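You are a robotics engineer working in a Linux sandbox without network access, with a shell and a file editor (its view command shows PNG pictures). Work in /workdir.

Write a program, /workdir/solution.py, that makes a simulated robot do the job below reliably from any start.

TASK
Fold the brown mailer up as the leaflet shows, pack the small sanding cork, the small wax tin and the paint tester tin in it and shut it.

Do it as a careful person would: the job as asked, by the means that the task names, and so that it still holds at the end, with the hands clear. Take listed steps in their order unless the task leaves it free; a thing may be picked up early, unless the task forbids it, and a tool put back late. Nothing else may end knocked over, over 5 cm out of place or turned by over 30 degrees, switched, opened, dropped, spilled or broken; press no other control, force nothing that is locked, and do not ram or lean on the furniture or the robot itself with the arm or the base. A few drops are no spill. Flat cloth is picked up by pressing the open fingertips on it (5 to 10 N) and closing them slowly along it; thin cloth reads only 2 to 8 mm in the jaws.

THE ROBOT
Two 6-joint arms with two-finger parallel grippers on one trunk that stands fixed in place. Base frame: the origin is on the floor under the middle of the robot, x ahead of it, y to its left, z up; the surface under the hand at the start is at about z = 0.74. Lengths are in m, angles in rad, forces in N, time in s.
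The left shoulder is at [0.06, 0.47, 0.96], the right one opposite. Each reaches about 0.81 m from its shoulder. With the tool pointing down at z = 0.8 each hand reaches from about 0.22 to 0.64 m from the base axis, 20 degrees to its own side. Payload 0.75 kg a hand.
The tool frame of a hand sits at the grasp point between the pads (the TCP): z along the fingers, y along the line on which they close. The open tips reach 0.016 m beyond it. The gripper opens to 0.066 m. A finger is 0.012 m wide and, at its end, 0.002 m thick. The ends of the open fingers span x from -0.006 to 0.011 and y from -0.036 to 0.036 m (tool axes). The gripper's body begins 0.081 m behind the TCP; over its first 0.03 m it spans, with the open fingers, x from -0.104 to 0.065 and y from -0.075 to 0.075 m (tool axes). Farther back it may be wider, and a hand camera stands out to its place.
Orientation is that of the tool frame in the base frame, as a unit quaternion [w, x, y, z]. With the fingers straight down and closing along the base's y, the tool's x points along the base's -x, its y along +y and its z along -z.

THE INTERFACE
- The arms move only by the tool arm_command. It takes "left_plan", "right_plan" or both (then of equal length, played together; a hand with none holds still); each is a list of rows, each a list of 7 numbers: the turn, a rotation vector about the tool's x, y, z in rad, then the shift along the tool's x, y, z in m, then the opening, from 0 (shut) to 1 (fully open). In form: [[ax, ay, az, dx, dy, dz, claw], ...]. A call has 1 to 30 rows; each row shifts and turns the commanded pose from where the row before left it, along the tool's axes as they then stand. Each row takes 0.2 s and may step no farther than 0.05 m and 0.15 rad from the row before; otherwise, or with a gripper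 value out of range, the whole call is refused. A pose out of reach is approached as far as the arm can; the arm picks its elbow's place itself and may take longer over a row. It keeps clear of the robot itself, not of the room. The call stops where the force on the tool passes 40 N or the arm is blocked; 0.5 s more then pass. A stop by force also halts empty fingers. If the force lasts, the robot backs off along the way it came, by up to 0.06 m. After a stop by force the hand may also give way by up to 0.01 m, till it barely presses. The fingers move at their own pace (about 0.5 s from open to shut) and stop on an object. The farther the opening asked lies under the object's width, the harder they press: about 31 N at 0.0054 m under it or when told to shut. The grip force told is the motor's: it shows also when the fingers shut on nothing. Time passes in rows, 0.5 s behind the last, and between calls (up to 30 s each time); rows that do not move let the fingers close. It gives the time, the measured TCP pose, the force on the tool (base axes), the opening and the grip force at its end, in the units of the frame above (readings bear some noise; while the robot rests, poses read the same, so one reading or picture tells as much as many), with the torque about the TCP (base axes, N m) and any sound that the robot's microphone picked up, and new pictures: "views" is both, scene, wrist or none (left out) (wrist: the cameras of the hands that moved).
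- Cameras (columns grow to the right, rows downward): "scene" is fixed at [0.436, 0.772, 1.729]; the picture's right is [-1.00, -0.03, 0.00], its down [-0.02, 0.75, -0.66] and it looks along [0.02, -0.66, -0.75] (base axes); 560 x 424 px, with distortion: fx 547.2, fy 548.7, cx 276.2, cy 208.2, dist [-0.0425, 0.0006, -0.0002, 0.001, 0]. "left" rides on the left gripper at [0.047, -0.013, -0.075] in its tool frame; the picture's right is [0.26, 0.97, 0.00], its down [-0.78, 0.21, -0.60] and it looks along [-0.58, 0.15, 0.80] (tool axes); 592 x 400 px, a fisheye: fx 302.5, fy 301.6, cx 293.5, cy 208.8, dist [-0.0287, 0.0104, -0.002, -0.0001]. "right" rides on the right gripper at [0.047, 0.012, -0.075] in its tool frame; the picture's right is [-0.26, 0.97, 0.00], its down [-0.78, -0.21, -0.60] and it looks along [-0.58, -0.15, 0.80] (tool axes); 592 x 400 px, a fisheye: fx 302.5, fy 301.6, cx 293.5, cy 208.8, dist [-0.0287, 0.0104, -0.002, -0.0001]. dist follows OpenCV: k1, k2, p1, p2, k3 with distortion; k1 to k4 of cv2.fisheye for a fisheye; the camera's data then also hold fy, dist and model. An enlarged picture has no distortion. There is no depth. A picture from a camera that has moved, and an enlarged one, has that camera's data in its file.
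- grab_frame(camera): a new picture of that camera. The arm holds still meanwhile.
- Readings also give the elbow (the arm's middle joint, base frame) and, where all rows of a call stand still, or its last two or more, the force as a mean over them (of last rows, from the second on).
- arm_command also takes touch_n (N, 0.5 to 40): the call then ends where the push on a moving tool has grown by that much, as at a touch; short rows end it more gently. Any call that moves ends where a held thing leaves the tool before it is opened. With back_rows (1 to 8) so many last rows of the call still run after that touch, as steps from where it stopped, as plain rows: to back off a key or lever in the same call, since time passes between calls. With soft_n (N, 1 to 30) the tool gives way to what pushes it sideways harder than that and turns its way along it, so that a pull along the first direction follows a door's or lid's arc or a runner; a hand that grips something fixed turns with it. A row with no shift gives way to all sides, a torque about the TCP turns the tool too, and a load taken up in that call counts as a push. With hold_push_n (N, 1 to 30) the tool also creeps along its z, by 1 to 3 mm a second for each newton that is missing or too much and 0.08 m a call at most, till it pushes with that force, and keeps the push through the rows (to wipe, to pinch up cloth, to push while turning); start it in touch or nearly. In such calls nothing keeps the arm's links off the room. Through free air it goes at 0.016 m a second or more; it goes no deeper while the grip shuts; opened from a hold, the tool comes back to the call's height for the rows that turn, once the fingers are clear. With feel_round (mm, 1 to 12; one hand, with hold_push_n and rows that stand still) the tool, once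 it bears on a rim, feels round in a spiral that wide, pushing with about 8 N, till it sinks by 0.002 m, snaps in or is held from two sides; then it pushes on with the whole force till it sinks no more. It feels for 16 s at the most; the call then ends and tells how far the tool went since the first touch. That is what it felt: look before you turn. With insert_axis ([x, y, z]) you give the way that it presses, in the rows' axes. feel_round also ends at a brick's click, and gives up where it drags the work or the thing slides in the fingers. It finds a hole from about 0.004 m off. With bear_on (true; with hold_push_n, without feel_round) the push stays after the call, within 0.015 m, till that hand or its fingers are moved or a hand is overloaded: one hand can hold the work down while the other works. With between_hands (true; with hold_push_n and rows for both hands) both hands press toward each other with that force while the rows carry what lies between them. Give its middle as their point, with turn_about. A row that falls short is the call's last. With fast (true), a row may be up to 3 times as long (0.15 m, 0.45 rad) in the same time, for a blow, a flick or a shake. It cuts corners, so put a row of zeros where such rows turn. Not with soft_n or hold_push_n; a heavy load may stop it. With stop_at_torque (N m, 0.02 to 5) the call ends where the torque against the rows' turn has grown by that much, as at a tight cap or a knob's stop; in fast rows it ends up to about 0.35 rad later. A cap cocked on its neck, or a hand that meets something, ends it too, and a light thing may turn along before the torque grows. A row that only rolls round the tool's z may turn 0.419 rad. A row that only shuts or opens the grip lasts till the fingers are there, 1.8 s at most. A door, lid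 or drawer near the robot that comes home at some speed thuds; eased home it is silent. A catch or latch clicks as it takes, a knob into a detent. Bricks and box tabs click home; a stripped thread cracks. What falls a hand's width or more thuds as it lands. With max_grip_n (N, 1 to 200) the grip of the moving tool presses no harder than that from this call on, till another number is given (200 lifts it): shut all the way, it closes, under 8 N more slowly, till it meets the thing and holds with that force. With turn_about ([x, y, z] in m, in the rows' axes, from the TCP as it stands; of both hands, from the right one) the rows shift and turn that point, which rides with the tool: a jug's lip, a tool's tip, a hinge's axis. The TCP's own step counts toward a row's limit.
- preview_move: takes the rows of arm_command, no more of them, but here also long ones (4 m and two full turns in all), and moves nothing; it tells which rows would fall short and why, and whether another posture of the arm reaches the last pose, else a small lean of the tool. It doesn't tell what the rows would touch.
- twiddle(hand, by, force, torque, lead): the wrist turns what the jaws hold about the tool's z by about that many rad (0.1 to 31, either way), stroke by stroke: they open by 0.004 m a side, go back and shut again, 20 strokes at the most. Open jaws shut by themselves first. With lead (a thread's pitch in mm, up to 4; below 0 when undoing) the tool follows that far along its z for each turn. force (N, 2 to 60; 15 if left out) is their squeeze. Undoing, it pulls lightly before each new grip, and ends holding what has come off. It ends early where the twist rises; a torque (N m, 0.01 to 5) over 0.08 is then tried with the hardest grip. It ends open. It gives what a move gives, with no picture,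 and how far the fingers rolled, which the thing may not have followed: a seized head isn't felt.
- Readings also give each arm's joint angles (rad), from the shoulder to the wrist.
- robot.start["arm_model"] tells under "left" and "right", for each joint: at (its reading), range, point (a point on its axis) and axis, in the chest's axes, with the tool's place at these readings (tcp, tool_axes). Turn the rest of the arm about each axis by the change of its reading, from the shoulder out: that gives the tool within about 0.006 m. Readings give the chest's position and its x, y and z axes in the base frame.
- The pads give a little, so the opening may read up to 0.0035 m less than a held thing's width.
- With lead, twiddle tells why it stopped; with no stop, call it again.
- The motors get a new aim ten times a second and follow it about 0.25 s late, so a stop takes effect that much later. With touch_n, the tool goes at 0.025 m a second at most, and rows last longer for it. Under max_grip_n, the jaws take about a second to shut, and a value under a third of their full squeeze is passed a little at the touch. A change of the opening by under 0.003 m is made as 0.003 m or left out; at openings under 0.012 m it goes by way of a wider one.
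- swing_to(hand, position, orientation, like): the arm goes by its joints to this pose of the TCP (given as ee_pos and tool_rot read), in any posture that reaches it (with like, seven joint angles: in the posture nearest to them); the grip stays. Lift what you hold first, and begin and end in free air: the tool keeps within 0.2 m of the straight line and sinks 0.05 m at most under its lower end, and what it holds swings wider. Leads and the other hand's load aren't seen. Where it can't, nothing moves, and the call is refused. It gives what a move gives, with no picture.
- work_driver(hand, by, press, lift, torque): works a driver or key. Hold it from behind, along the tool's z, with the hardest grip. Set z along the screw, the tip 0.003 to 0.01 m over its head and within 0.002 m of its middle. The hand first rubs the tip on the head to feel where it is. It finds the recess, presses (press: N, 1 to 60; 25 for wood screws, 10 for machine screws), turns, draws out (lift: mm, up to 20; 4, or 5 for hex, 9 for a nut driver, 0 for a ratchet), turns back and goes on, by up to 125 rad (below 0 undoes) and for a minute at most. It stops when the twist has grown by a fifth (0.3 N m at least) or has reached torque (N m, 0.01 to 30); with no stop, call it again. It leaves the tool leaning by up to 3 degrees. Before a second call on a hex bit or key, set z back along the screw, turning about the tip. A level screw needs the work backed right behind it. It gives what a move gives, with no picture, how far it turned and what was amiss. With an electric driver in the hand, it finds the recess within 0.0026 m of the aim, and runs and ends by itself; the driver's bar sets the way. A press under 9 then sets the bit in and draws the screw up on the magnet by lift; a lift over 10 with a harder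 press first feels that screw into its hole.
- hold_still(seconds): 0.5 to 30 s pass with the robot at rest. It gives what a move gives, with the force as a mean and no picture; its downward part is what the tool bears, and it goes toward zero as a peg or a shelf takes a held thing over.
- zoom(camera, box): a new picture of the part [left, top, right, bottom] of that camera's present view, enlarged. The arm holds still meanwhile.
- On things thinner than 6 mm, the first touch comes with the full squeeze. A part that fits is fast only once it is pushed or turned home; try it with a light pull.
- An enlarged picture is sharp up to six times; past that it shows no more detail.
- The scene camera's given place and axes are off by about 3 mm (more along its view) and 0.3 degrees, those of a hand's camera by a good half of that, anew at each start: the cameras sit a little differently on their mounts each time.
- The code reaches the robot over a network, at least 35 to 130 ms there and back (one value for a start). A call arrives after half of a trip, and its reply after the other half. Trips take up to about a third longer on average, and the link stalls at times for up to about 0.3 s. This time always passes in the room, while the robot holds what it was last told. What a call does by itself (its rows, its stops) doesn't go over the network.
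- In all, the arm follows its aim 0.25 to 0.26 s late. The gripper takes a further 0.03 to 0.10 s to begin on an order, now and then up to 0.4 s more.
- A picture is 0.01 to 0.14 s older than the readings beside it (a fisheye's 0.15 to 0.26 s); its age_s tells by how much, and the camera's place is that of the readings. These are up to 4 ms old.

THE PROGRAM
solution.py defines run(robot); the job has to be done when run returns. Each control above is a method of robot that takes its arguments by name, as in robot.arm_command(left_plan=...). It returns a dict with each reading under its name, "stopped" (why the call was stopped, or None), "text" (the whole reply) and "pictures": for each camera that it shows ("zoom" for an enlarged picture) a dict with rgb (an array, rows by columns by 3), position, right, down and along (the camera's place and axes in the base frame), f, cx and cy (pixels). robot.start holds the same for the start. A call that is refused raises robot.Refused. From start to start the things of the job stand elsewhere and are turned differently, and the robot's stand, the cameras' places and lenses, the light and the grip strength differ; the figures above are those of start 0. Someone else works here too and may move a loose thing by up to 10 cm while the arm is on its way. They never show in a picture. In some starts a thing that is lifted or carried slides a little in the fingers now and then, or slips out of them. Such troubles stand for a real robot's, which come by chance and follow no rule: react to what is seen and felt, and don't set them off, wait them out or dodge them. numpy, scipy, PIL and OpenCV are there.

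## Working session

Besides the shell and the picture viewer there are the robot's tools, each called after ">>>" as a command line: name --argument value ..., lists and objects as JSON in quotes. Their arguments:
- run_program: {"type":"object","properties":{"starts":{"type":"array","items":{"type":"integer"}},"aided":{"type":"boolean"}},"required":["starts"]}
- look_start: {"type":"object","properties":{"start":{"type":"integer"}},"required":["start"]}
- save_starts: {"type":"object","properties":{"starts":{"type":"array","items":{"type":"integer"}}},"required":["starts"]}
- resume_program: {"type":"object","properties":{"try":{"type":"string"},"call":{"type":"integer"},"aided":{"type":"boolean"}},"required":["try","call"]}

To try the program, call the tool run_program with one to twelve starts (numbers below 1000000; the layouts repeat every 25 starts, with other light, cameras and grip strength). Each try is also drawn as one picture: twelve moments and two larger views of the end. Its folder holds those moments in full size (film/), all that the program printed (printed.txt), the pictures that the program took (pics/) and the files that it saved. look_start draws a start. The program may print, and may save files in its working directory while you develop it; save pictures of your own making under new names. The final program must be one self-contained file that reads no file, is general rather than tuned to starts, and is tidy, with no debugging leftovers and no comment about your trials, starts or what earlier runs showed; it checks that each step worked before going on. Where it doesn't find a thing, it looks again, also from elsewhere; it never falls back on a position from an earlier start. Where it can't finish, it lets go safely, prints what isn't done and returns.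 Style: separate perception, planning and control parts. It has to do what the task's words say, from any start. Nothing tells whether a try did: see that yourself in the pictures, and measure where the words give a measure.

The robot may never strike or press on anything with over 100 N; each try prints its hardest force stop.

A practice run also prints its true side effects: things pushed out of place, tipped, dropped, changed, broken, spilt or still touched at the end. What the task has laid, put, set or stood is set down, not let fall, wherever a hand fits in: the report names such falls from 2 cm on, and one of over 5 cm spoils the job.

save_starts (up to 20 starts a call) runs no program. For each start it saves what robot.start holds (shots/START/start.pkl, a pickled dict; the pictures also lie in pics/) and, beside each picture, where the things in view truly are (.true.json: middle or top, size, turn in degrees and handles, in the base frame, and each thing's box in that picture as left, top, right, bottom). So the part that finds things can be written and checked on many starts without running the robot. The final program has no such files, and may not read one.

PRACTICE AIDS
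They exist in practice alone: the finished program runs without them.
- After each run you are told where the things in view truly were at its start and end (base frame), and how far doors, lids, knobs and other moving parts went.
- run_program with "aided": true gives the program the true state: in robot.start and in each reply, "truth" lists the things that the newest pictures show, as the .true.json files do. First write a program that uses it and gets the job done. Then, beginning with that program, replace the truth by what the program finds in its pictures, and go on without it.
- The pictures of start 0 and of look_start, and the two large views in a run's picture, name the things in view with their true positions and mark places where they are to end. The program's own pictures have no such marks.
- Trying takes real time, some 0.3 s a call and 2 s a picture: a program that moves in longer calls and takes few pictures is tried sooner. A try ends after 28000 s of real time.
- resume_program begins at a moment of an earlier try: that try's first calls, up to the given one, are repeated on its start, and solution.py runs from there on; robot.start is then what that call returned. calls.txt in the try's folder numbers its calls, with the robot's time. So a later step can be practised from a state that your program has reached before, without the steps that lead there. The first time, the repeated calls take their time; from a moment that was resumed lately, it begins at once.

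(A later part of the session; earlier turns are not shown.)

View /workdir/view/m0.png

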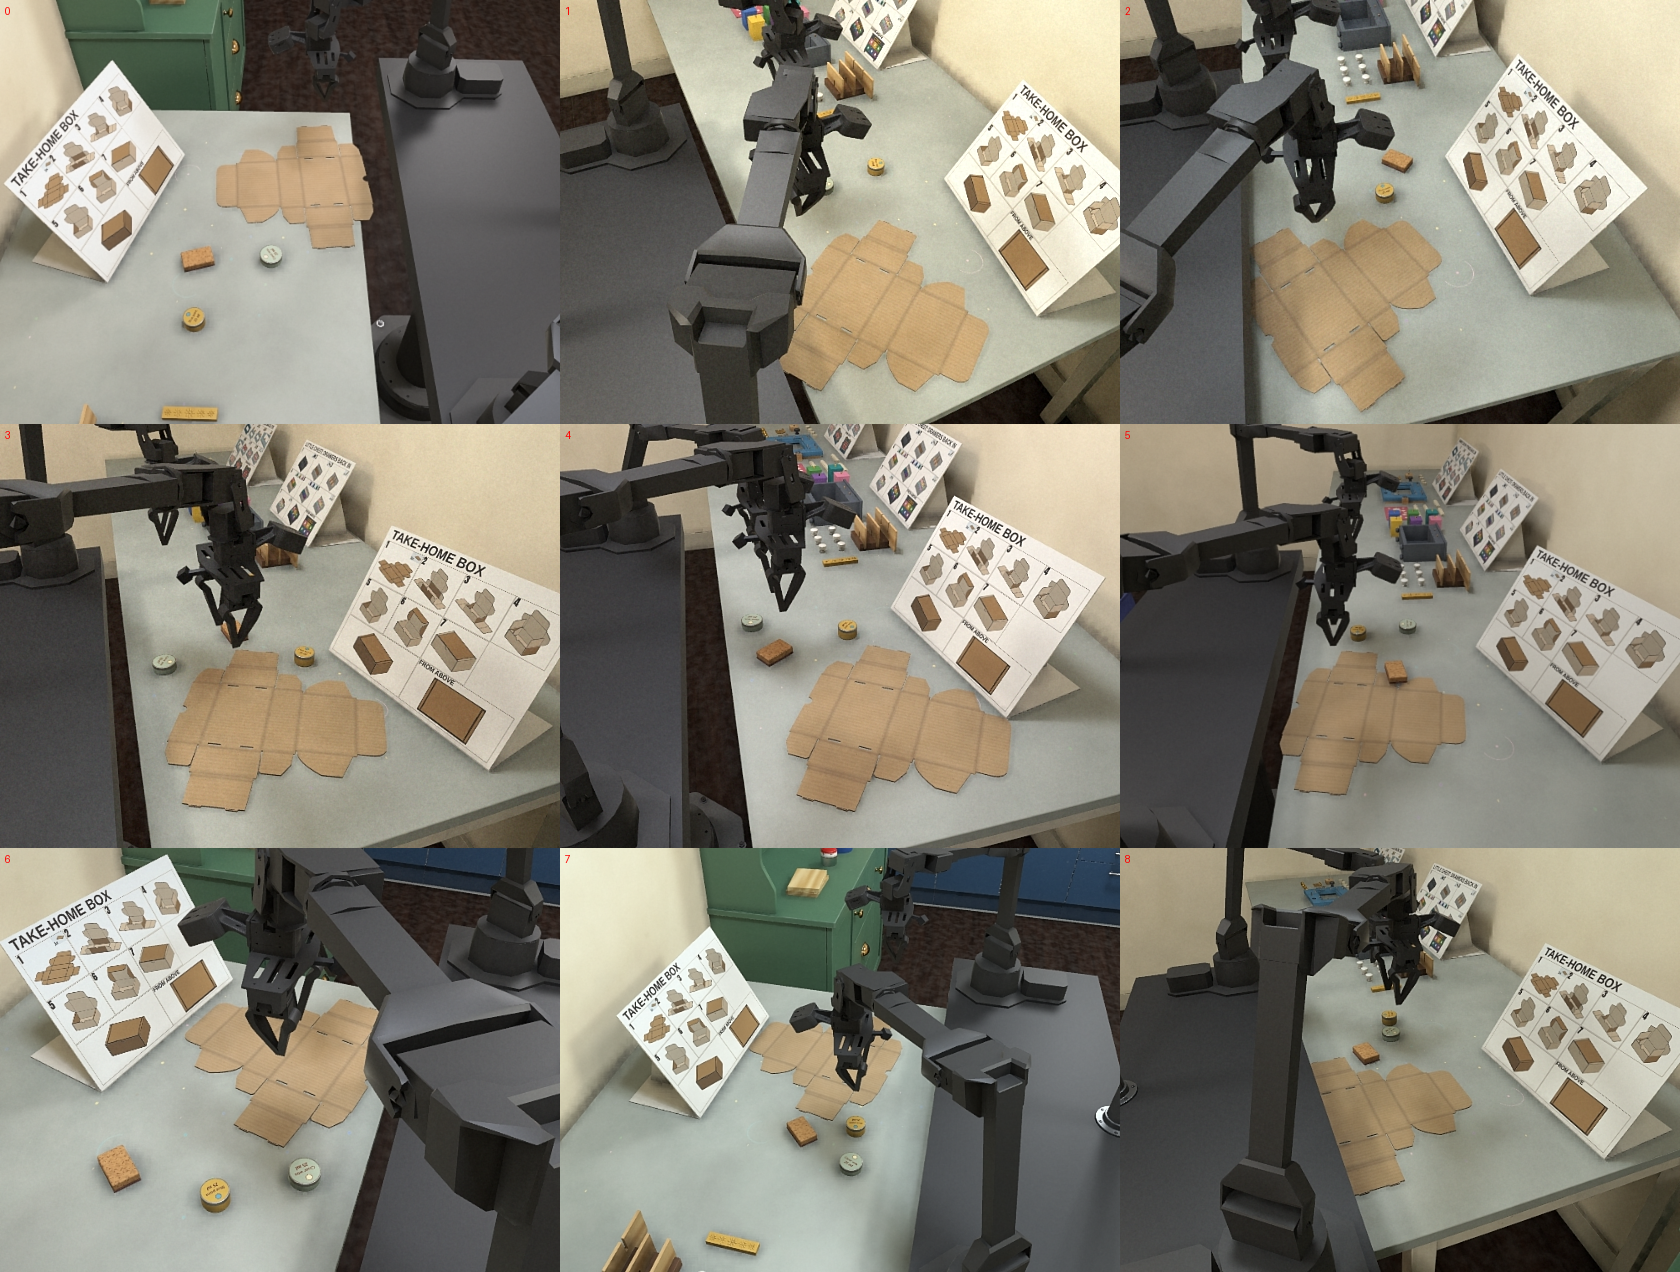

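View /workdir/view/m1.png

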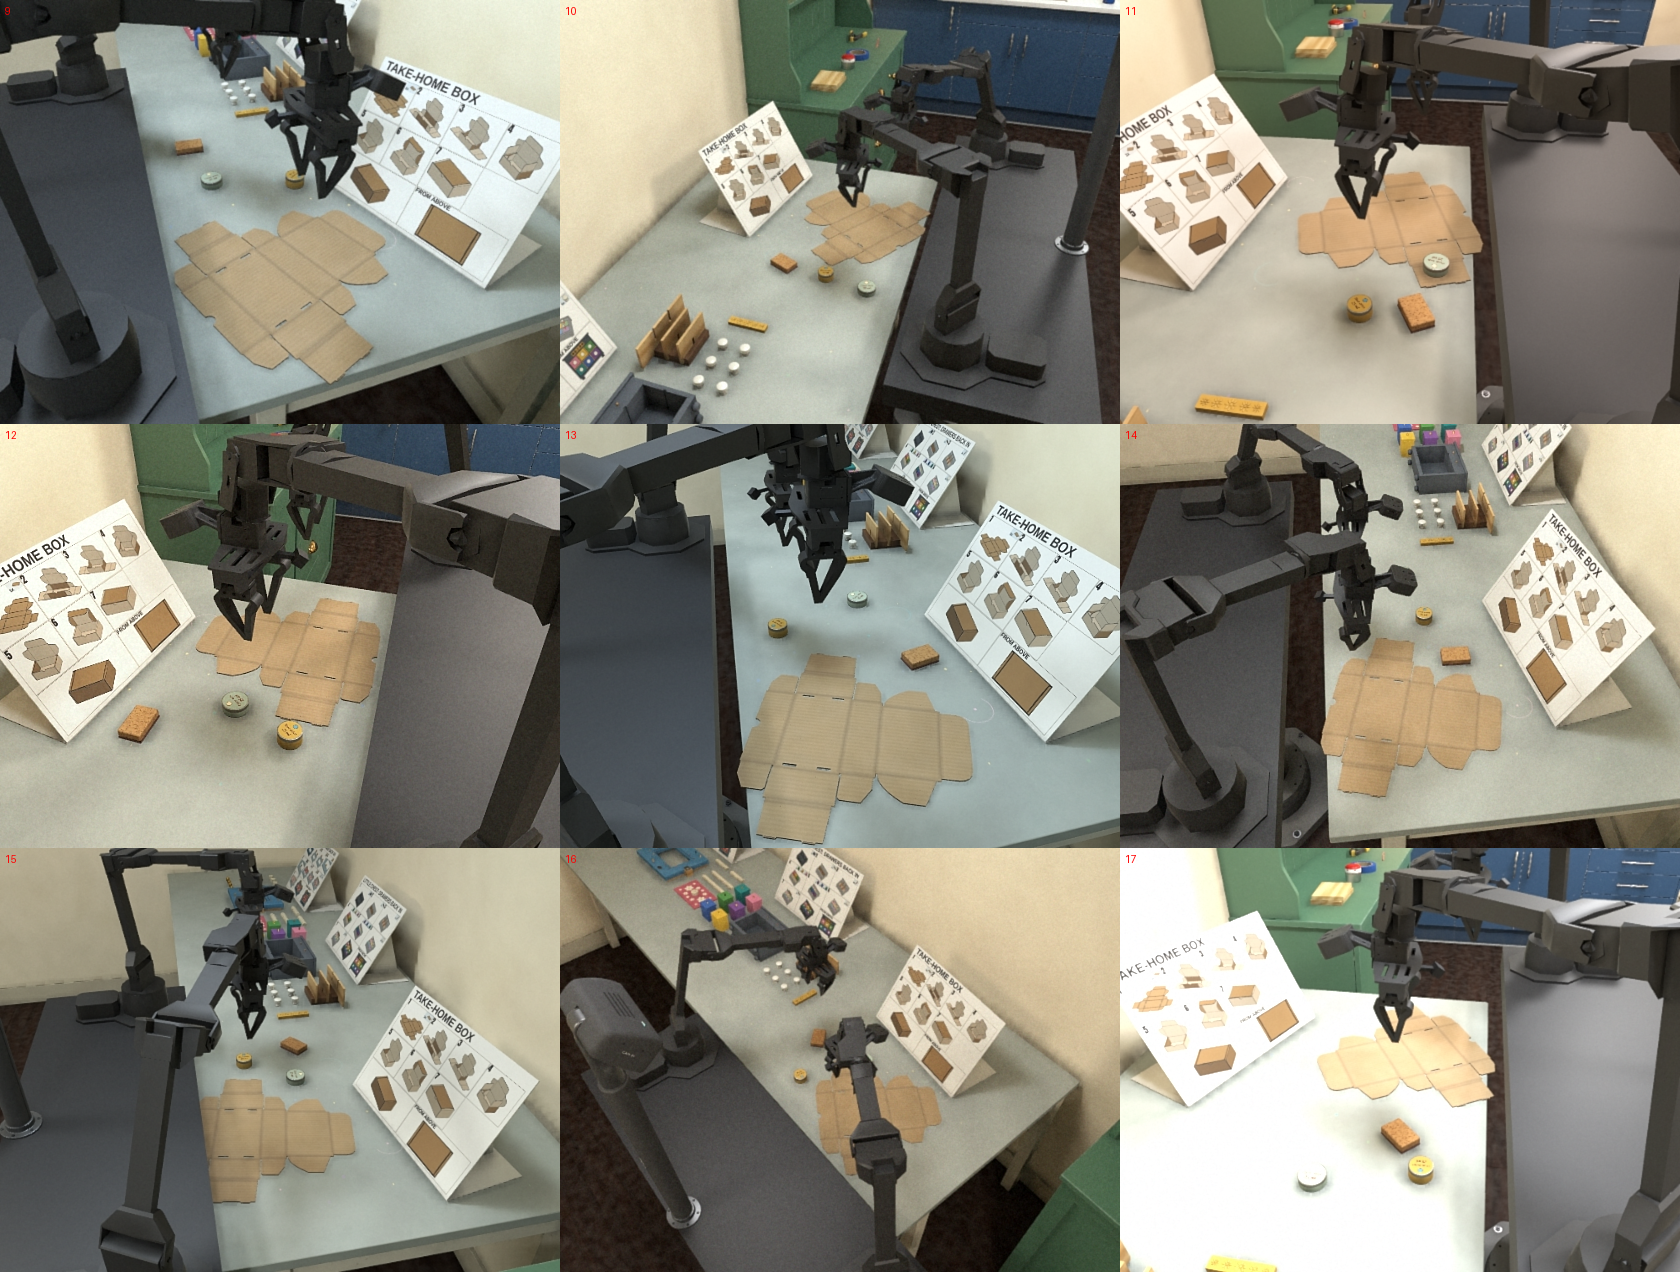

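View /workdir/view/m2.png

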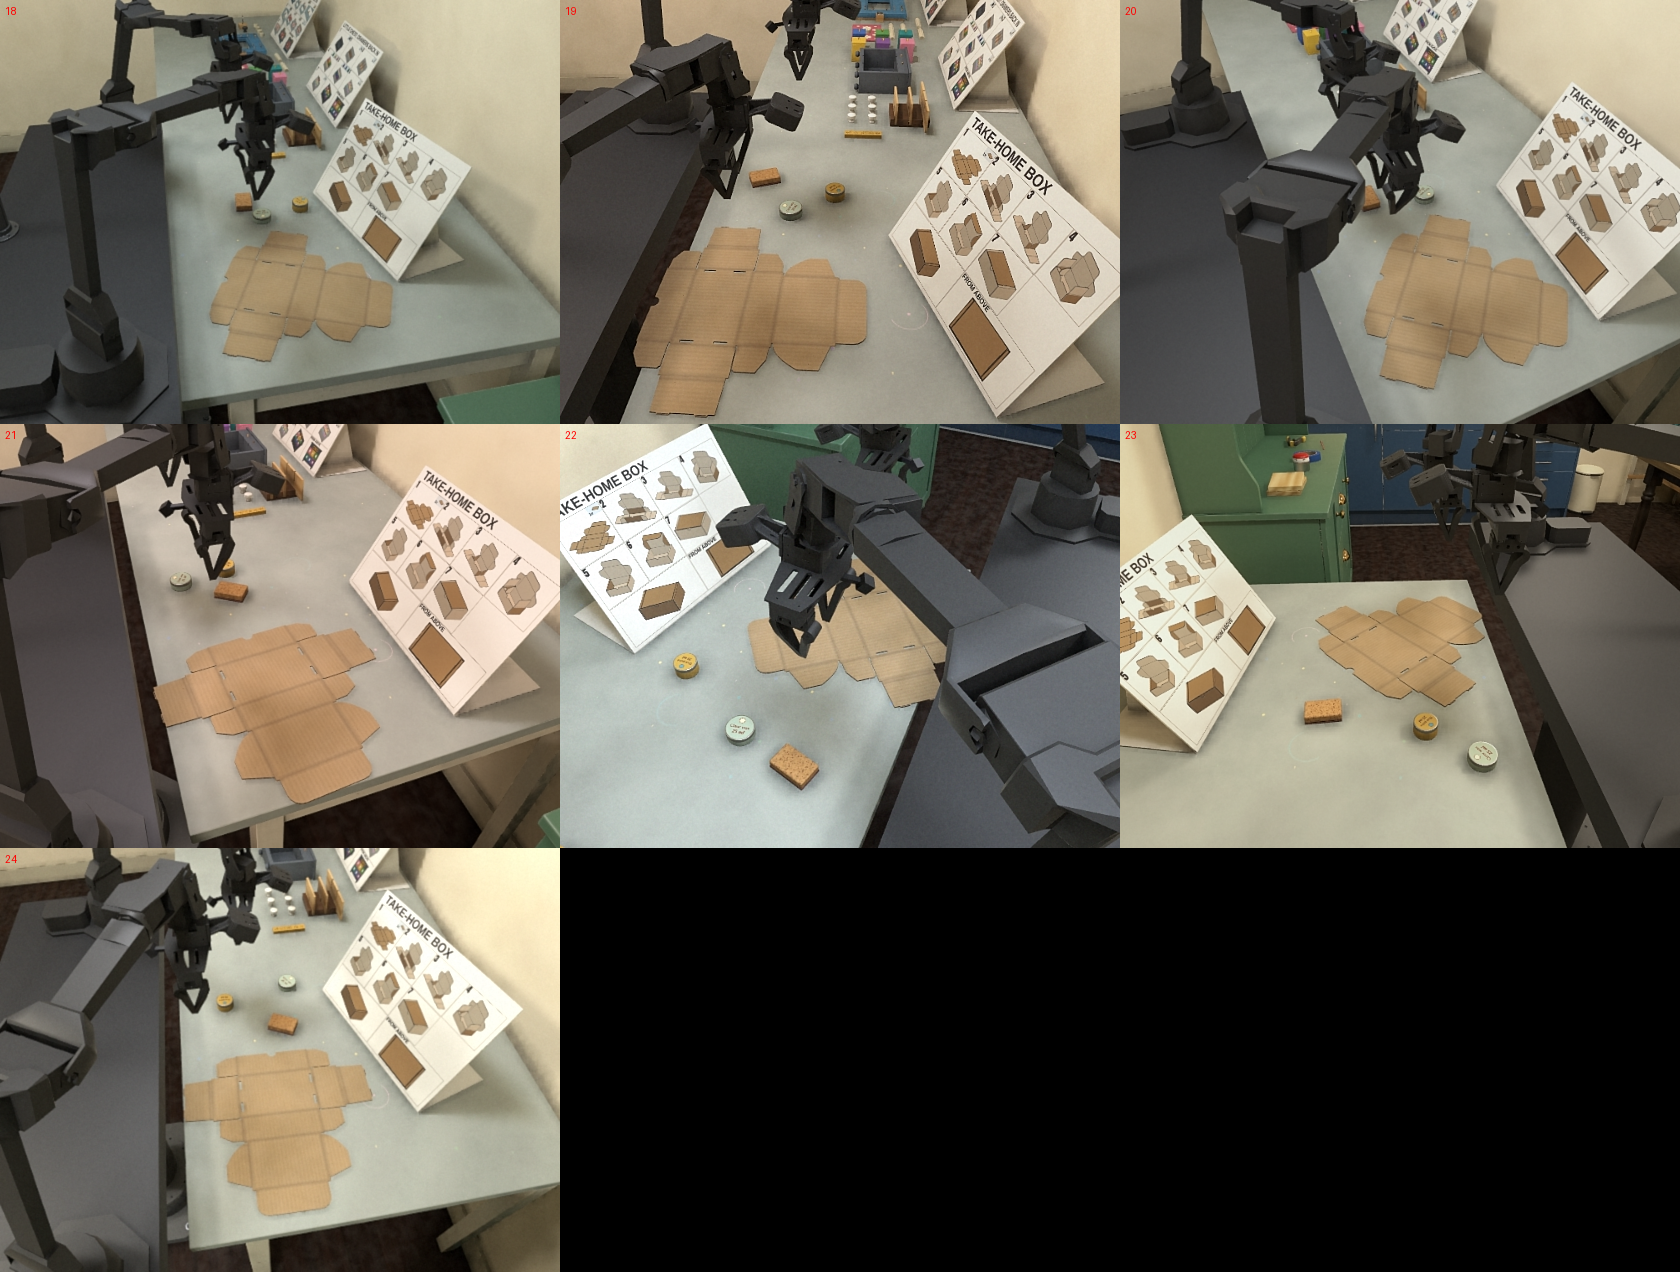

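```bash
cd /workdir; cat > solution.py <<'E'
import numpy as np
def run(robot):
    for t in robot.start.get('truth',[]): print(t)
    for box in ([350,120,460,230],[420,150,560,320],[330,170,450,300],[400,220,540,400],[60,220,190,330],[160,230,320,380],[60,310,200,424],[130,60,260,210]):
        r=robot.zoom(camera='scene',box=box)
    print(r['text'])
    print({k:v for k,v in r['pictures']['zoom'].items() if k!='rgb'}, r['pictures']['zoom']['rgb'].shape)
    print([m for m in dir(robot) if not m.startswith('_')])
E
```

```text
(no output)
```

>>> run_program --starts '[19]' --aided true

```text
start 19: the program ran to its end; ended at 0 s after 8 calls; force stops 0; side effects: none; picture: runs/003_start19/film.png
truly, at the start (base frame, m): brown mailer middle [0.297, -0.059, 0.741], turned -90.0 degrees; small sanding cork middle [0.324, 0.331, 0.749], turned 111.0 degrees; brown mailer inside top [0.301, -0.059, 0.743], turned -90.0 degrees; small wax tin middle [0.401, 0.208, 0.75], turned 74.0 degrees; paint tester tin middle [0.493, 0.274, 0.753], turned -133.0 degrees; brown mailer back wall middle [0.38, -0.059, 0.741], turned to -0.0 degrees (shut 90.0, open 0.0); brown mailer left back ear middle [0.378, 0.05, 0.741], turned to 0.0 degrees (shut 90.0, open 0.0); brown mailer left outer wall middle [0.296, 0.058, 0.741], turned to -0.0 degrees (shut 90.0, open 0.0); brown mailer left wall top middle [0.296, 0.091, 0.741], turned to 0.0 degrees (shut 90.0, open 0.0); brown mailer lid middle [0.461, -0.059, 0.741], turned to -0.0 degrees (shut 90.0, open 0.0); brown mailer left lid wing middle [0.461, 0.04, 0.741], turned to 0.0 degrees (shut 90.0, open 0.0); brown mailer front wall middle [0.214, -0.059, 0.741], turned to -0.0 degrees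 (shut 90.0, open 0.0); brown mailer left inner wall middle [0.296, 0.123, 0.741], turned to 0.0 degrees (shut 90.0, open 0.0); brown mailer left front ear middle [0.215, 0.049, 0.741], turned to -0.0 degrees (shut 90.0, open 0.0); brown mailer right back ear middle [0.378, -0.167, 0.741], turned to 0.0 degrees (shut 90.0, open 0.0); brown mailer right outer wall middle [0.297, -0.177, 0.741], turned to -0.0 degrees (shut 90.0, open 0.0)
truly, at the end (base frame, m): brown mailer middle [0.297, -0.059, 0.741], turned -90.0 degrees; small sanding cork middle [0.324, 0.331, 0.749], turned 111.0 degrees; brown mailer inside top [0.301, -0.059, 0.743], turned -90.0 degrees; small wax tin middle [0.401, 0.208, 0.75], turned 74.0 degrees; paint tester tin middle [0.493, 0.274, 0.753], turned -133.0 degrees; brown mailer back wall middle [0.38, -0.059, 0.741], turned to -0.0 degrees (shut 90.0, open 0.0); brown mailer left back ear middle [0.378, 0.05, 0.741], turned to 0.0 degrees (shut 90.0, open 0.0); brown mailer left outer wall middle [0.296, 0.058, 0.741], turned to -0.0 degrees (shut 90.0, open 0.0); brown mailer left wall top middle [0.296, 0.091, 0.741], turned to 0.0 degrees (shut 90.0, open 0.0); brown mailer lid middle [0.461, -0.059, 0.741], turned to -0.0 degrees (shut 90.0, open 0.0); brown mailer left lid wing middle [0.461, 0.04, 0.741], turned to 0.0 degrees (shut 90.0, open 0.0); brown mailer front wall middle [0.214, -0.059, 0.741], turned to -0.0 degrees (shut 90.0, open 0.0); brown mailer left inner wall middle [0.296, 0.123, 0.741], turned to 0.0 degrees (shut 90.0, open 0.0); brown mailer left front ear middle [0.215, 0.049, 0.741], turned to -0.0 degrees (shut 90.0, open 0.0); brown mailer right back ear middle [0.378, -0.167, 0.741], turned to 0.0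 degrees (shut 90.0, open 0.0); brown mailer right outer wall middle [0.297, -0.177, 0.741], turned to -0.0 degrees (shut 90.0, open 0.0)
truly, parts that move: brown mailer back wall turns from 90 (shut) to 0 (open) degrees: -0 at the start, -0 to -0 on the way, -0 at the end; brown mailer left back ear turns from 90 (shut) to 0 (open) degrees: 0 at the start, 0 to 0 on the way, 0 at the end; brown mailer left outer wall turns from 90 (shut) to 0 (open) degrees: -0 at the start, -0 to -0 on the way, -0 at the end; brown mailer left wall top turns from 90 (shut) to 0 (open) degrees: 0 at the start, 0 to 0 on the way, 0 at the end; brown mailer lid turns from 90 (shut) to 0 (open) degrees: -0 at the start, -0 to -0 on the way, -0 at the end; brown mailer left lid wing turns from 90 (shut) to 0 (open) degrees: 0 at the start, 0 to 0 on the way, 0 at the end; brown mailer front wall turns from 90 (shut) to 0 (open) degrees: -0 at the start, -0 to -0 on the way, -0 at the end; brown mailer left inner wall turns from 90 (shut) to 0 (open) degrees: 0 at the start, 0 to 0 on the way, 0 at the end
re': [0.38, -0.059, 0.741], 'moves': 'turns', 'axis': [0.0, -1.0, 0.0], 'pivot': [0.351, -0.059, 0.741], 'now': -0.0, 'shut_open': [90.0, 0.0]}
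{'name': 'brown mailer left back ear', 'centre': [0.378, 0.05, 0.741], 'handles': [[0.374, 0.068, 0.741]], 'moves': 'turns', 'axis': [1.0, 0.0, 0.0], 'pivot': [0.38, 0.026, 0.741], 'now': 0.0, 'shut_open': [90.0, 0.0]}
{'name': 'brown mailer left outer wall', 'centre': [0.296, 0.058, 0.741], 'moves': 'turns', 'axis': [1.0, 0.0, 0.0], 'pivot': [0.296, 0.029, 0.741], 'now': -0.0, 'shut_open': [90.0, 0.0]}
{'name': 'brown mailer left wall top', 'centre': [0.296, 0.091, 0.741], 'moves': 'turns', 'axis': [1.0, 0.0, 0.0], 'pivot': [0.296, 0.087, 0.741], 'now': 0.0, 'shut_open': [90.0, 0.0]}
{'name': 'brown mailer lid', 'centre': [0.461, -0.059, 0.741], 'moves': 'turns', 'axis': [0.0, -1.0, 0.0], 'pivot': [0.409, -0.059, 0.741], 'now': -0.0, 'shut_open': [90.0, 0.0]}
{'name': 'brown mailer left lid wing', 'centre': [0.461, 0.04, 0.741], 'handles': [[0.472, 0.059, 0.741]], 'moves': 'turns', 'axis': [1.0, 0.0, 0.0], 'pivot': [0.459, 0.018, 0.741], 'now': 0.0, 'shut_open': [90.0, 0.0]}
{'name': 'brown mailer front wall', 'centre': [0.214, -0.059, 0.741], 'moves': 'turns', 'axis': [0.0, 1.0, 0.0], 'pivot': [0.243, -0.059, 0.741], 'now': -0.0, 'shut_open': [90.0, 0.0]}
{'name': 'brown mailer left inner wall', 'centre': [0.296, 0.123, 0.741], 'handles': [[0.296, 0.143, 0.741]], 'moves': 'turns', 'axis': [1.0, 0.0, 0.0], 'pivot': [0.296, 0.094, 0.741], 'now': 0.0, 'shut_open': [90.0, 0.0]}
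{'name': 'brown mailer left front ear', 'centre': [0.215, 0.049, 0.741], 'handles': [[0.218, 0.068, 0.741]], 'moves': 'turns', 'axis': [1.0, 0.0, 0.0], 'pivot': [0.213, 0.026, 0.741], 'now': -0.0, 'shut_open': [90.0, 0.0]}
{'name': 'brown mailer right back ear', 'centre': [0.378, -0.167, 0.741], 'handles': [[0.375, -0.186, 0.741]], 'moves': 'turns', 'axis': [-1.0, 0.0, 0.0], 'pivot': [0.381, -0.144, 0.741], 'now': 0.0, 'shut_open': [90.0, 0.0]}
{'name': 'brown mailer right outer wall', 'centre': [0.297, -0.177, 0.741], 'moves': 'turns', 'axis': [-1.0, 0.0, 0.0], 'pivot': [0.297, -0.147, 0.741], 'now': -0.0, 'shut_open': [90.0, 0.0]}
2.79 times; it has an f, cx and cy of its own
{'position': array([ 0.5364, -0.6507,  1.4257]), 'right': array([0.9988, 0.0481, 0.    ]), 'down': array([ 0.0295, -0.6128, -0.7897]), 'along': array([-0.038 ,  0.7888, -0.6135]), 'f': 1404.6, 'cx': 507.9, 'cy': 414.8, 'age_s': 0.087} (420, 560, 3)
['Refused', 'start']
```

```bash
cd /workdir; ls runs/003_start19 runs/003_start19/*/; cat runs/003_start19/calls.txt; cat runs/003_start19/printed.txt | cut -c1-300 | tail -8; cat > tools/grid.py <<'E'
import sys
from PIL import Image, ImageDraw
out=sys.argv[1]; cols=int(sys.argv[2]); sc=float(sys.argv[3]); fs=sys.argv[4:]
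ims=[Image.open(f).convert('RGB') for f in fs]
ims=[im.resize((int(im.width*sc),int(im.height*sc)),Image.LANCZOS) for im in ims]
w=max(i.width for i in ims); h=max(i.height for i in ims)
M=Image.new('RGB',(w*cols,h*((len(ims)+cols-1)//cols)))
for i,(im,f) in enumerate(zip(ims,fs)):
    ImageDraw.Draw(im).text((3,3),f.split('/')[-1][:-4],fill=(255,0,0))
    M.paste(im,((i%cols)*w,(i//cols)*h))
M.save(out)
E
python3 tools/grid.py view/a.png 3 1 runs/003_start19/pics/*zoom*.png
```

```text
runs/003_start19:
calls.txt
film
film.png
pics
printed.txt
solution.py

runs/003_start19/film/:
00_0s.png
01_0s.png
02_0s.png
03_0s.png
04_0s.png
05_0s.png
06_0s.png
07_0s.png
08_0s.png
09_0s.png
10_0s.png
11_0s.png

runs/003_start19/pics/:
000_left.json
000_left.png
000_right.json
000_right.png
000_scene.json
000_scene.png
001_zoom.json
001_zoom.png
002_zoom.json
002_zoom.png
003_zoom.json
003_zoom.png
004_zoom.json
004_zoom.png
005_zoom.json
005_zoom.png
006_zoom.json
006_zoom.png
007_zoom.json
007_zoom.png
008_zoom.json
008_zoom.png
1 0.1 s zoom
2 0.1 s zoom
3 0.1 s zoom
4 0.2 s zoom
5 0.2 s zoom
6 0.3 s zoom
7 0.4 s zoom
8 0.4 s zoom
{'name': 'brown mailer front wall', 'centre': [0.214, -0.059, 0.741], 'moves': 'turns', 'axis': [0.0, 1.0, 0.0], 'pivot': [0.243, -0.059, 0.741], 'now': -0.0, 'shut_open': [90.0, 0.0]}
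{'name': 'brown mailer left inner wall', 'centre': [0.296, 0.123, 0.741], 'handles': [[0.296, 0.143, 0.741]], 'moves': 'turns', 'axis': [1.0, 0.0, 0.0], 'pivot': [0.296, 0.094, 0.741], 'now': 0.0, 'shut_open': [90.0, 0.0]}
{'name': 'brown mailer left front ear', 'centre': [0.215, 0.049, 0.741], 'handles': [[0.218, 0.068, 0.741]], 'moves': 'turns', 'axis': [1.0, 0.0, 0.0], 'pivot': [0.213, 0.026, 0.741], 'now': -0.0, 'shut_open': [90.0, 0.0]}
{'name': 'brown mailer right back ear', 'centre': [0.378, -0.167, 0.741], 'handles': [[0.375, -0.186, 0.741]], 'moves': 'turns', 'axis': [-1.0, 0.0, 0.0], 'pivot': [0.381, -0.144, 0.741], 'now': 0.0, 'shut_open': [90.0, 0.0]}
{'name': 'brown mailer right outer wall', 'centre': [0.297, -0.177, 0.741], 'moves': 'turns', 'axis': [-1.0, 0.0, 0.0], 'pivot': [0.297, -0.147, 0.741], 'now': -0.0, 'shut_open': [90.0, 0.0]}
2.79 times; it has an f, cx and cy of its own
{'position': array([ 0.5364, -0.6507,  1.4257]), 'right': array([0.9988, 0.0481, 0.    ]), 'down': array([ 0.0295, -0.6128, -0.7897]), 'along': array([-0.038 ,  0.7888, -0.6135]), 'f': 1404.6, 'cx': 507.9, 'cy': 414.8, 'age_s': 0.087} (420, 560, 3)
['Refused', 'start']
```

View /workdir/view/a.png

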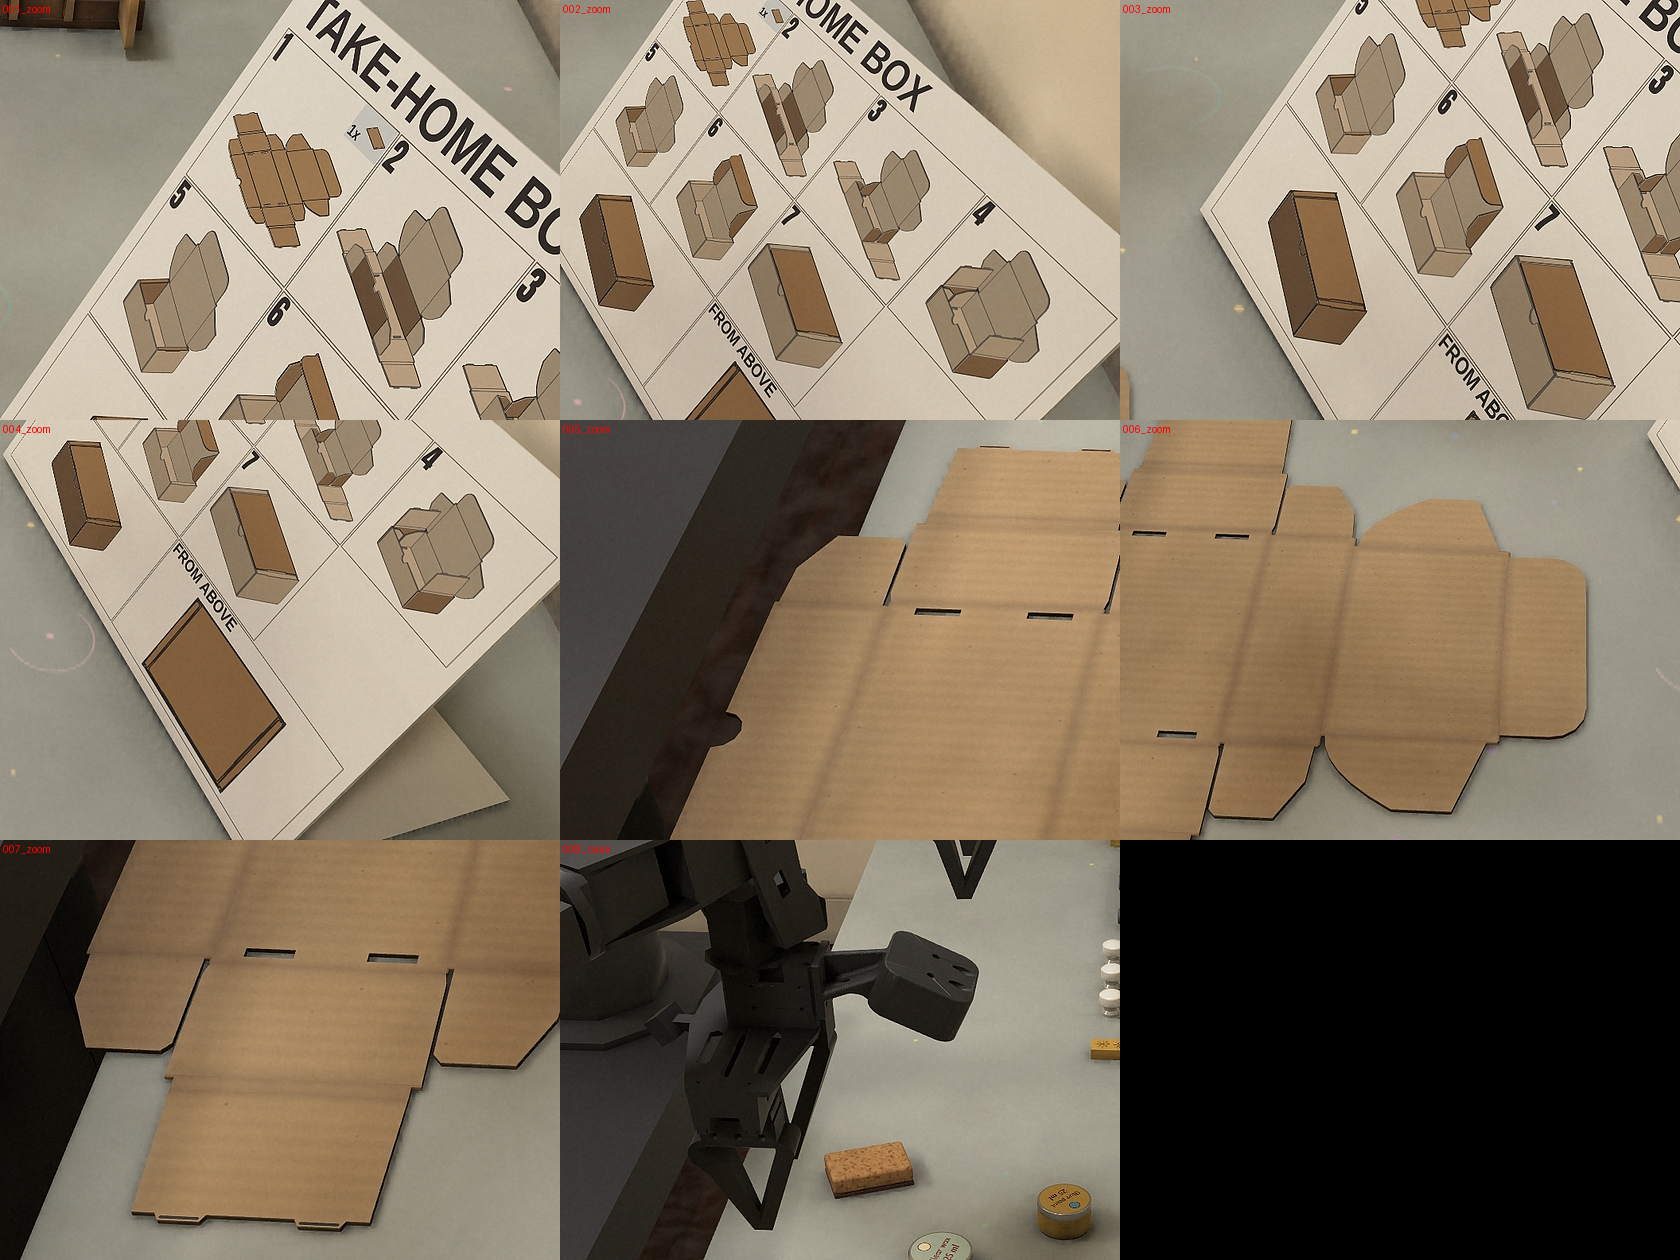

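```bash
cd /workdir
cat > tools/cam.py <<'E'
import json, numpy as np, cv2
from PIL import Image
def load(path):
    c=json.load(open(path[:-4]+'.json')); c['rgb']=np.array(Image.open(path).convert('RGB'))
    for k in ('position','right','down','along'): c[k]=np.array(c[k])
    return c
def proj(c,P):
    P=np.asarray(P,float); R=np.stack([c['right'],c['down'],c['along']])
    q=(P-c['position'])@R.T
    x=q[...,0]/q[...,2]; y=q[...,1]/q[...,2]
    m=c.get('model')
    if m=='fisheye':
        r=np.hypot(q[...,0],q[...,1])+1e-12; th=np.arctan2(r,q[...,2]); k=c['dist']
        td=th*(1+k[0]*th**2+k[1]*th**4+k[2]*th**6+k[3]*th**8); x=q[...,0]/r*td; y=q[...,1]/r*td
    elif m=='radial':
        k1,k2,p1,p2,k3=c['dist']; r2=x*x+y*y; g=1+k1*r2+k2*r2**2+k3*r2**3
        x,y=x*g+2*p1*x*y+p2*(r2+2*x*x), y*g+p1*(r2+2*y*y)+2*p2*x*y
    return np.stack([c['f']*x+c['cx'],c.get('fy',c['f'])*y+c['cy']],-1)
E
cat > tools/truthgeo.py <<'E'
import json,numpy as np,collections
acc=collections.defaultdict(list)
for s in range(25):
    th={}
    for c in ('scene','left','right'):
        for t in json.load(open(f'shots/{s}/pics/000_{c}.true.json'))['things']: th[t['name']]=t
    m=th['brown mailer']; a=np.radians(m['yaw']+90); c=np.array(m['centre'][:2])
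    R=np.array([[np.cos(a),np.sin(a)],[-np.sin(a),np.cos(a)]])
    for n,t in th.items():
        if 'pivot' in t and 'mailer' in n:
            h=t.get('handles',[t['centre']])[0]
            acc[n].append(np.r_[R@(t['pivot'][:2]-c),t['pivot'][2],R@(t['centre'][:2]-c),R@(h[:2]-c),np.array(t['shut_open'])/1000])
for n,v in sorted(acc.items()): print(n,len(v),np.round(np.mean(v,0)*1000,1))
E
python3 tools/truthgeo.py
cat > solution.py <<'E'
import numpy as np
def run(robot):
    r=robot.arm_command(left_plan=[[0,0,0,0,0.04,0,1]]*4,right_plan=[[0,0,0,0,-0.04,0,1]]*1)
    print(r['text'])
    for box in ([50,190,290,372],[55,205,165,288],[150,205,260,288],[95,190,205,273],[85,255,175,323],[160,250,250,318],[95,295,205,378],[140,290,250,373]):
        r=robot.zoom(camera='scene',box=box)
    print(r['text'])
E
```

```text
brown mailer back wall 24 [ 5.400e+01  1.000e-01  7.413e+02  8.300e+01 -0.000e+00  8.300e+01
 -0.000e+00  9.000e+01  0.000e+00]
brown mailer front wall 24 [-5.400e+01 -1.000e-01  7.413e+02 -8.290e+01 -1.000e-01 -8.290e+01
 -1.000e-01  9.000e+01  0.000e+00]
brown mailer left back ear 17 [ 83.7  84.9 741.3  81.4 108.7  77.5 126.9  90.    0. ]
brown mailer left front ear 19 [-83.8  84.9 741.4 -81.7 108.6 -77.8 126.9  90.    0. ]
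brown mailer left inner wall 13 [-2.000e-01  1.532e+02  7.411e+02 -5.000e-01  1.817e+02 -4.000e-01
  2.023e+02  9.000e+01  0.000e+00]
brown mailer left lid wing 6 [162.5  77.1 741.  164.7  98.6 175.6 118.2  90.    0. ]
brown mailer left outer wall 23 [-2.000e-01  8.840e+01  7.413e+02 -1.000e-01  1.175e+02 -1.000e-01
  1.175e+02  9.000e+01  0.000e+00]
brown mailer left wall top 16 [-1.000e-01  1.464e+02  7.412e+02 -1.000e-01  1.500e+02 -1.000e-01
  1.500e+02  9.000e+01  0.000e+00]
brown mailer lid 15 [1.120e+02 1.000e-01 7.413e+02 1.643e+02 3.000e-01 1.643e+02 3.000e-01
 9.000e+01 0.000e+00]
brown mailer right back ear 24 [  83.6  -84.9  741.3   81.5 -108.6   77.7 -126.9   90.     0. ]
brown mailer right front ear 21 [ -83.8  -84.9  741.4  -81.6 -108.7  -77.7 -127.    90.     0. ]
brown mailer right inner wall 16 [ 0.000e+00 -1.532e+02  7.413e+02  0.000e+00 -1.818e+02  1.000e-01
 -2.024e+02  9.000e+01  0.000e+00]
brown mailer right lid wing 8 [ 162.9  -76.9  741.5  165.1  -98.1  176.3 -118.    90.     0. ]
brown mailer right outer wall 25 [-1.000e-01 -8.830e+01  7.413e+02  0.000e+00 -1.176e+02  0.000e+00
 -1.176e+02  9.000e+01  0.000e+00]
brown mailer right wall top 21 [-1.000e-01 -1.464e+02  7.413e+02 -1.000e-01 -1.498e+02 -1.000e-01
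 -1.498e+02  9.000e+01  0.000e+00]
brown mailer tuck flap 2 [ 2.160e+02 -7.000e-01  7.410e+02  2.418e+02 -5.000e-01  2.595e+02
 -9.000e-01  9.000e+01  0.000e+00]
```

>>> run_program --starts '[24]'

```text
start 24: the program crashed; ended at 0 s after 1 calls; force stops 0; side effects: none; picture: runs/004_start24/film.png
truly, at the start (base frame, m): brown mailer middle [0.424, -0.118, 0.742], turned 178.0 degrees; small sanding cork middle [0.47, 0.074, 0.749], turned -117.0 degrees; brown mailer inside top [0.424, -0.122, 0.743], turned 178.0 degrees; small wax tin middle [0.506, 0.216, 0.75], turned -59.0 degrees; paint tester tin middle [0.332, 0.167, 0.753], turned 177.0 degrees; brown mailer right wall top middle [0.274, -0.113, 0.742], turned to -0.0 degrees (shut 90.0, open 0.0); brown mailer right outer wall middle [0.306, -0.114, 0.742], turned to -0.0 degrees (shut 90.0, open 0.0); brown mailer front wall middle [0.426, -0.035, 0.742], turned to -0.0 degrees (shut 90.0, open 0.0); brown mailer right inner wall middle [0.242, -0.112, 0.742], turned to -0.0 degrees (shut 90.0, open 0.0); brown mailer right front ear middle [0.318, -0.033, 0.742], turned to -0.0 degrees (shut 90.0, open 0.0); brown mailer right back ear middle [0.313, -0.196, 0.742], turned to -0.0 degrees (shut 90.0, open 0.0); brown mailer left front ear middle [0.535, -0.04, 0.742], turned to -0.0 degrees (shut 90.0, open 0.0); brown mailer back wall middle [0.421, -0.201, 0.742], turned to -0.0 degrees (shut 90.0, open 0.0); brown mailer right lid wing middle [0.32, -0.28, 0.742], turned to -0.0 degrees (shut 90.0, open 0.0); brown mailer lid middle [0.419, -0.282, 0.742], turned to 0.0 degrees (shut 90.0, open 0.0); brown mailer left outer wall middle [0.541, -0.122, 0.742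], turned to -0.0 degrees (shut 90.0, open 0.0)
truly, at the end (base frame, m): brown mailer middle [0.424, -0.118, 0.742], turned 178.0 degrees; small sanding cork middle [0.47, 0.074, 0.749], turned -117.0 degrees; brown mailer inside top [0.424, -0.122, 0.743], turned 178.0 degrees; small wax tin middle [0.506, 0.216, 0.75], turned -59.0 degrees; paint tester tin middle [0.332, 0.167, 0.753], turned 177.0 degrees; brown mailer right wall top middle [0.274, -0.113, 0.742], turned to -0.0 degrees (shut 90.0, open 0.0); brown mailer right outer wall middle [0.306, -0.114, 0.742], turned to -0.0 degrees (shut 90.0, open 0.0); brown mailer front wall middle [0.426, -0.035, 0.742], turned to -0.0 degrees (shut 90.0, open 0.0); brown mailer right inner wall middle [0.242, -0.112, 0.742], turned to -0.0 degrees (shut 90.0, open 0.0); brown mailer right front ear middle [0.318, -0.033, 0.742], turned to -0.0 degrees (shut 90.0, open 0.0); brown mailer right back ear middle [0.313, -0.196, 0.742], turned to -0.0 degrees (shut 90.0, open 0.0); brown mailer left front ear middle [0.535, -0.04, 0.742], turned to -0.0 degrees (shut 90.0, open 0.0); brown mailer back wall middle [0.421, -0.201, 0.742], turned to -0.0 degrees (shut 90.0, open 0.0); brown mailer right lid wing middle [0.32, -0.28, 0.742], turned to -0.0 degrees (shut 90.0, open 0.0); brown mailer lid middle [0.419, -0.282, 0.742], turned to 0.0 degrees (shut 90.0, open 0.0); brown mailer left outer wall middle [0.541, -0.122, 0.742], turned to -0.0 degrees (shut 90.0, open 0.0)
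truly, parts that move: brown mailer right wall top turns from 90 (shut) to 0 (open) degrees: -0 at the start, -0 to -0 on the way, -0 at the end; brown mailer right outer wall turns from 90 (shut) to 0 (open) degrees: -0 at the start, -0 to -0 on the way, -0 at the end; brown mailer front wall turns from 90 (shut) to 0 (open) degrees: -0 at the start, -0 to -0 on the way, -0 at the end; brown mailer right inner wall turns from 90 (shut) to 0 (open) degrees: -0 at the start, -0 to -0 on the way, -0 at the end; brown mailer right front ear turns from 90 (shut) to 0 (open) degrees: -0 at the start, -0 to -0 on the way, -0 at the end; brown mailer right back ear turns from 90 (shut) to 0 (open) degrees: -0 at the start, -0 to -0 on the way, -0 at the end; brown mailer left front ear turns from 90 (shut) to 0 (open) degrees: -0 at the start, -0 to -0 on the way, -0 at the end; brown mailer back wall turns from 90 (shut) to 0 (open) degrees: -0 at the start, -0 to -0 on the way, -0 at the end
Traceback (most recent call last):
  File "solution.py", line 3, in run
    r=robot.arm_command(left_plan=[[0,0,0,0,0.04,0,1]]*4,right_plan=[[0,0,0,0,-0.04,0,1]]*1)
Refused: give rows for one hand, or as many for the one as for the other
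```

```bash
cd /workdir; mkdir -p exp; cat > exp/base0.py <<'E'
import numpy as np, pickle
from scipy.spatial.transform import Rotation as Rot
np.set_printoptions(precision=4,suppress=True,linewidth=200)
def pose_of(r,h):
    q=r[h+'_tool_rot']; return np.array(r[h+'_ee_pos']),Rot.from_quat([q[1],q[2],q[3],q[0]]).as_matrix()
def rows_between(a,b,g,n):
    out=[]; rv=Rot.from_matrix(a[1].T@b[1]).as_rotvec()/n; R=a[1]
    for i in range(n):
        out.append([*rv,*(R.T@(b[0]-a[0])/n),g]); R=R@Rot.from_rotvec(rv).as_matrix()
    return [[float(x) for x in r] for r in out]
def nrows(a,b,st=0.03,sr=0.12):
    return max(1,int(np.ceil(max(np.linalg.norm(b[0]-a[0])/st,Rot.from_matrix(a[1].T@b[1]).magnitude()/sr))))
DOWN=np.diag([-1.,1,-1])
def ori(yaw=0,tilt=0,az=0):
    "yaw about vertical, then lean the fingers toward azimuth az by tilt (deg)"
    a=np.radians(az)
    return Rot.from_rotvec(np.radians(tilt)*np.array([np.sin(a),-np.cos(a),0])).as_matrix()@Rot.from_euler('z',yaw,degrees=True).as_matrix()@DOWN
E
cat exp/base0.py > solution.py; cat >> solution.py <<'E'
def run(robot):
    log=[]
    cmd={h:pose_of(robot.start,h) for h in ('left','right')}
    def go(h,p,R,g=1,**k):
        b=(np.array(p,float),R); n=min(30,nrows(cmd[h],b))
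        r=robot.arm_command(**{h+'_plan':rows_between(cmd[h],b,g,n)},**k); cmd[h]=b
        m=pose_of(r,h); print(h,n,r['t'],r['stopped'],'err',(m[0]-b[0])*1000,np.degrees(Rot.from_matrix(m[1]@b[1].T).as_rotvec()),'F',r[h+'_ft_force'],r[h+'_joint angles'])
        return r
    r=go('left',[0.35,0.4,1.0],DOWN); print(r['text'], r.keys())
    go('right',[0.12,-0.2,1.1],DOWN)
    for box in ([50,190,290,372],[55,205,165,288],[150,205,260,288],[95,190,205,273],[85,255,175,323],[160,250,250,318],[95,295,205,378],[140,290,250,373]):
        r=robot.zoom(camera='scene',box=box)
    print(r['text'])
    for p,R in [([0.36,-0.15,0.95],DOWN)]*3+[([0.36,-0.15,0.90],DOWN),([0.36,-0.15,0.95],DOWN),([0.36,-0.10,0.95],DOWN),([0.36,-0.15,0.95],DOWN),([0.36,-0.15,0.95],ori(60)),([0.40,-0.15,0.85],ori(60,30,45)),([0.40,-0.15,0.85],ori(-40,30,45)),([0.45,-0.25,0.85],ori(-90,0,45)),([0.36,-0.15,0.95],DOWN)]:
        r=go('right',p,R,views='wrist'); log.append(r)
    print(robot.preview_move(right_plan=[[0,0,0,-0.3,0,0,1],[0,0,0,-0.3,0,0,1]]))
    pickle.dump(log,open('log.pkl','wb'))
E
```

```text
(no output)
```

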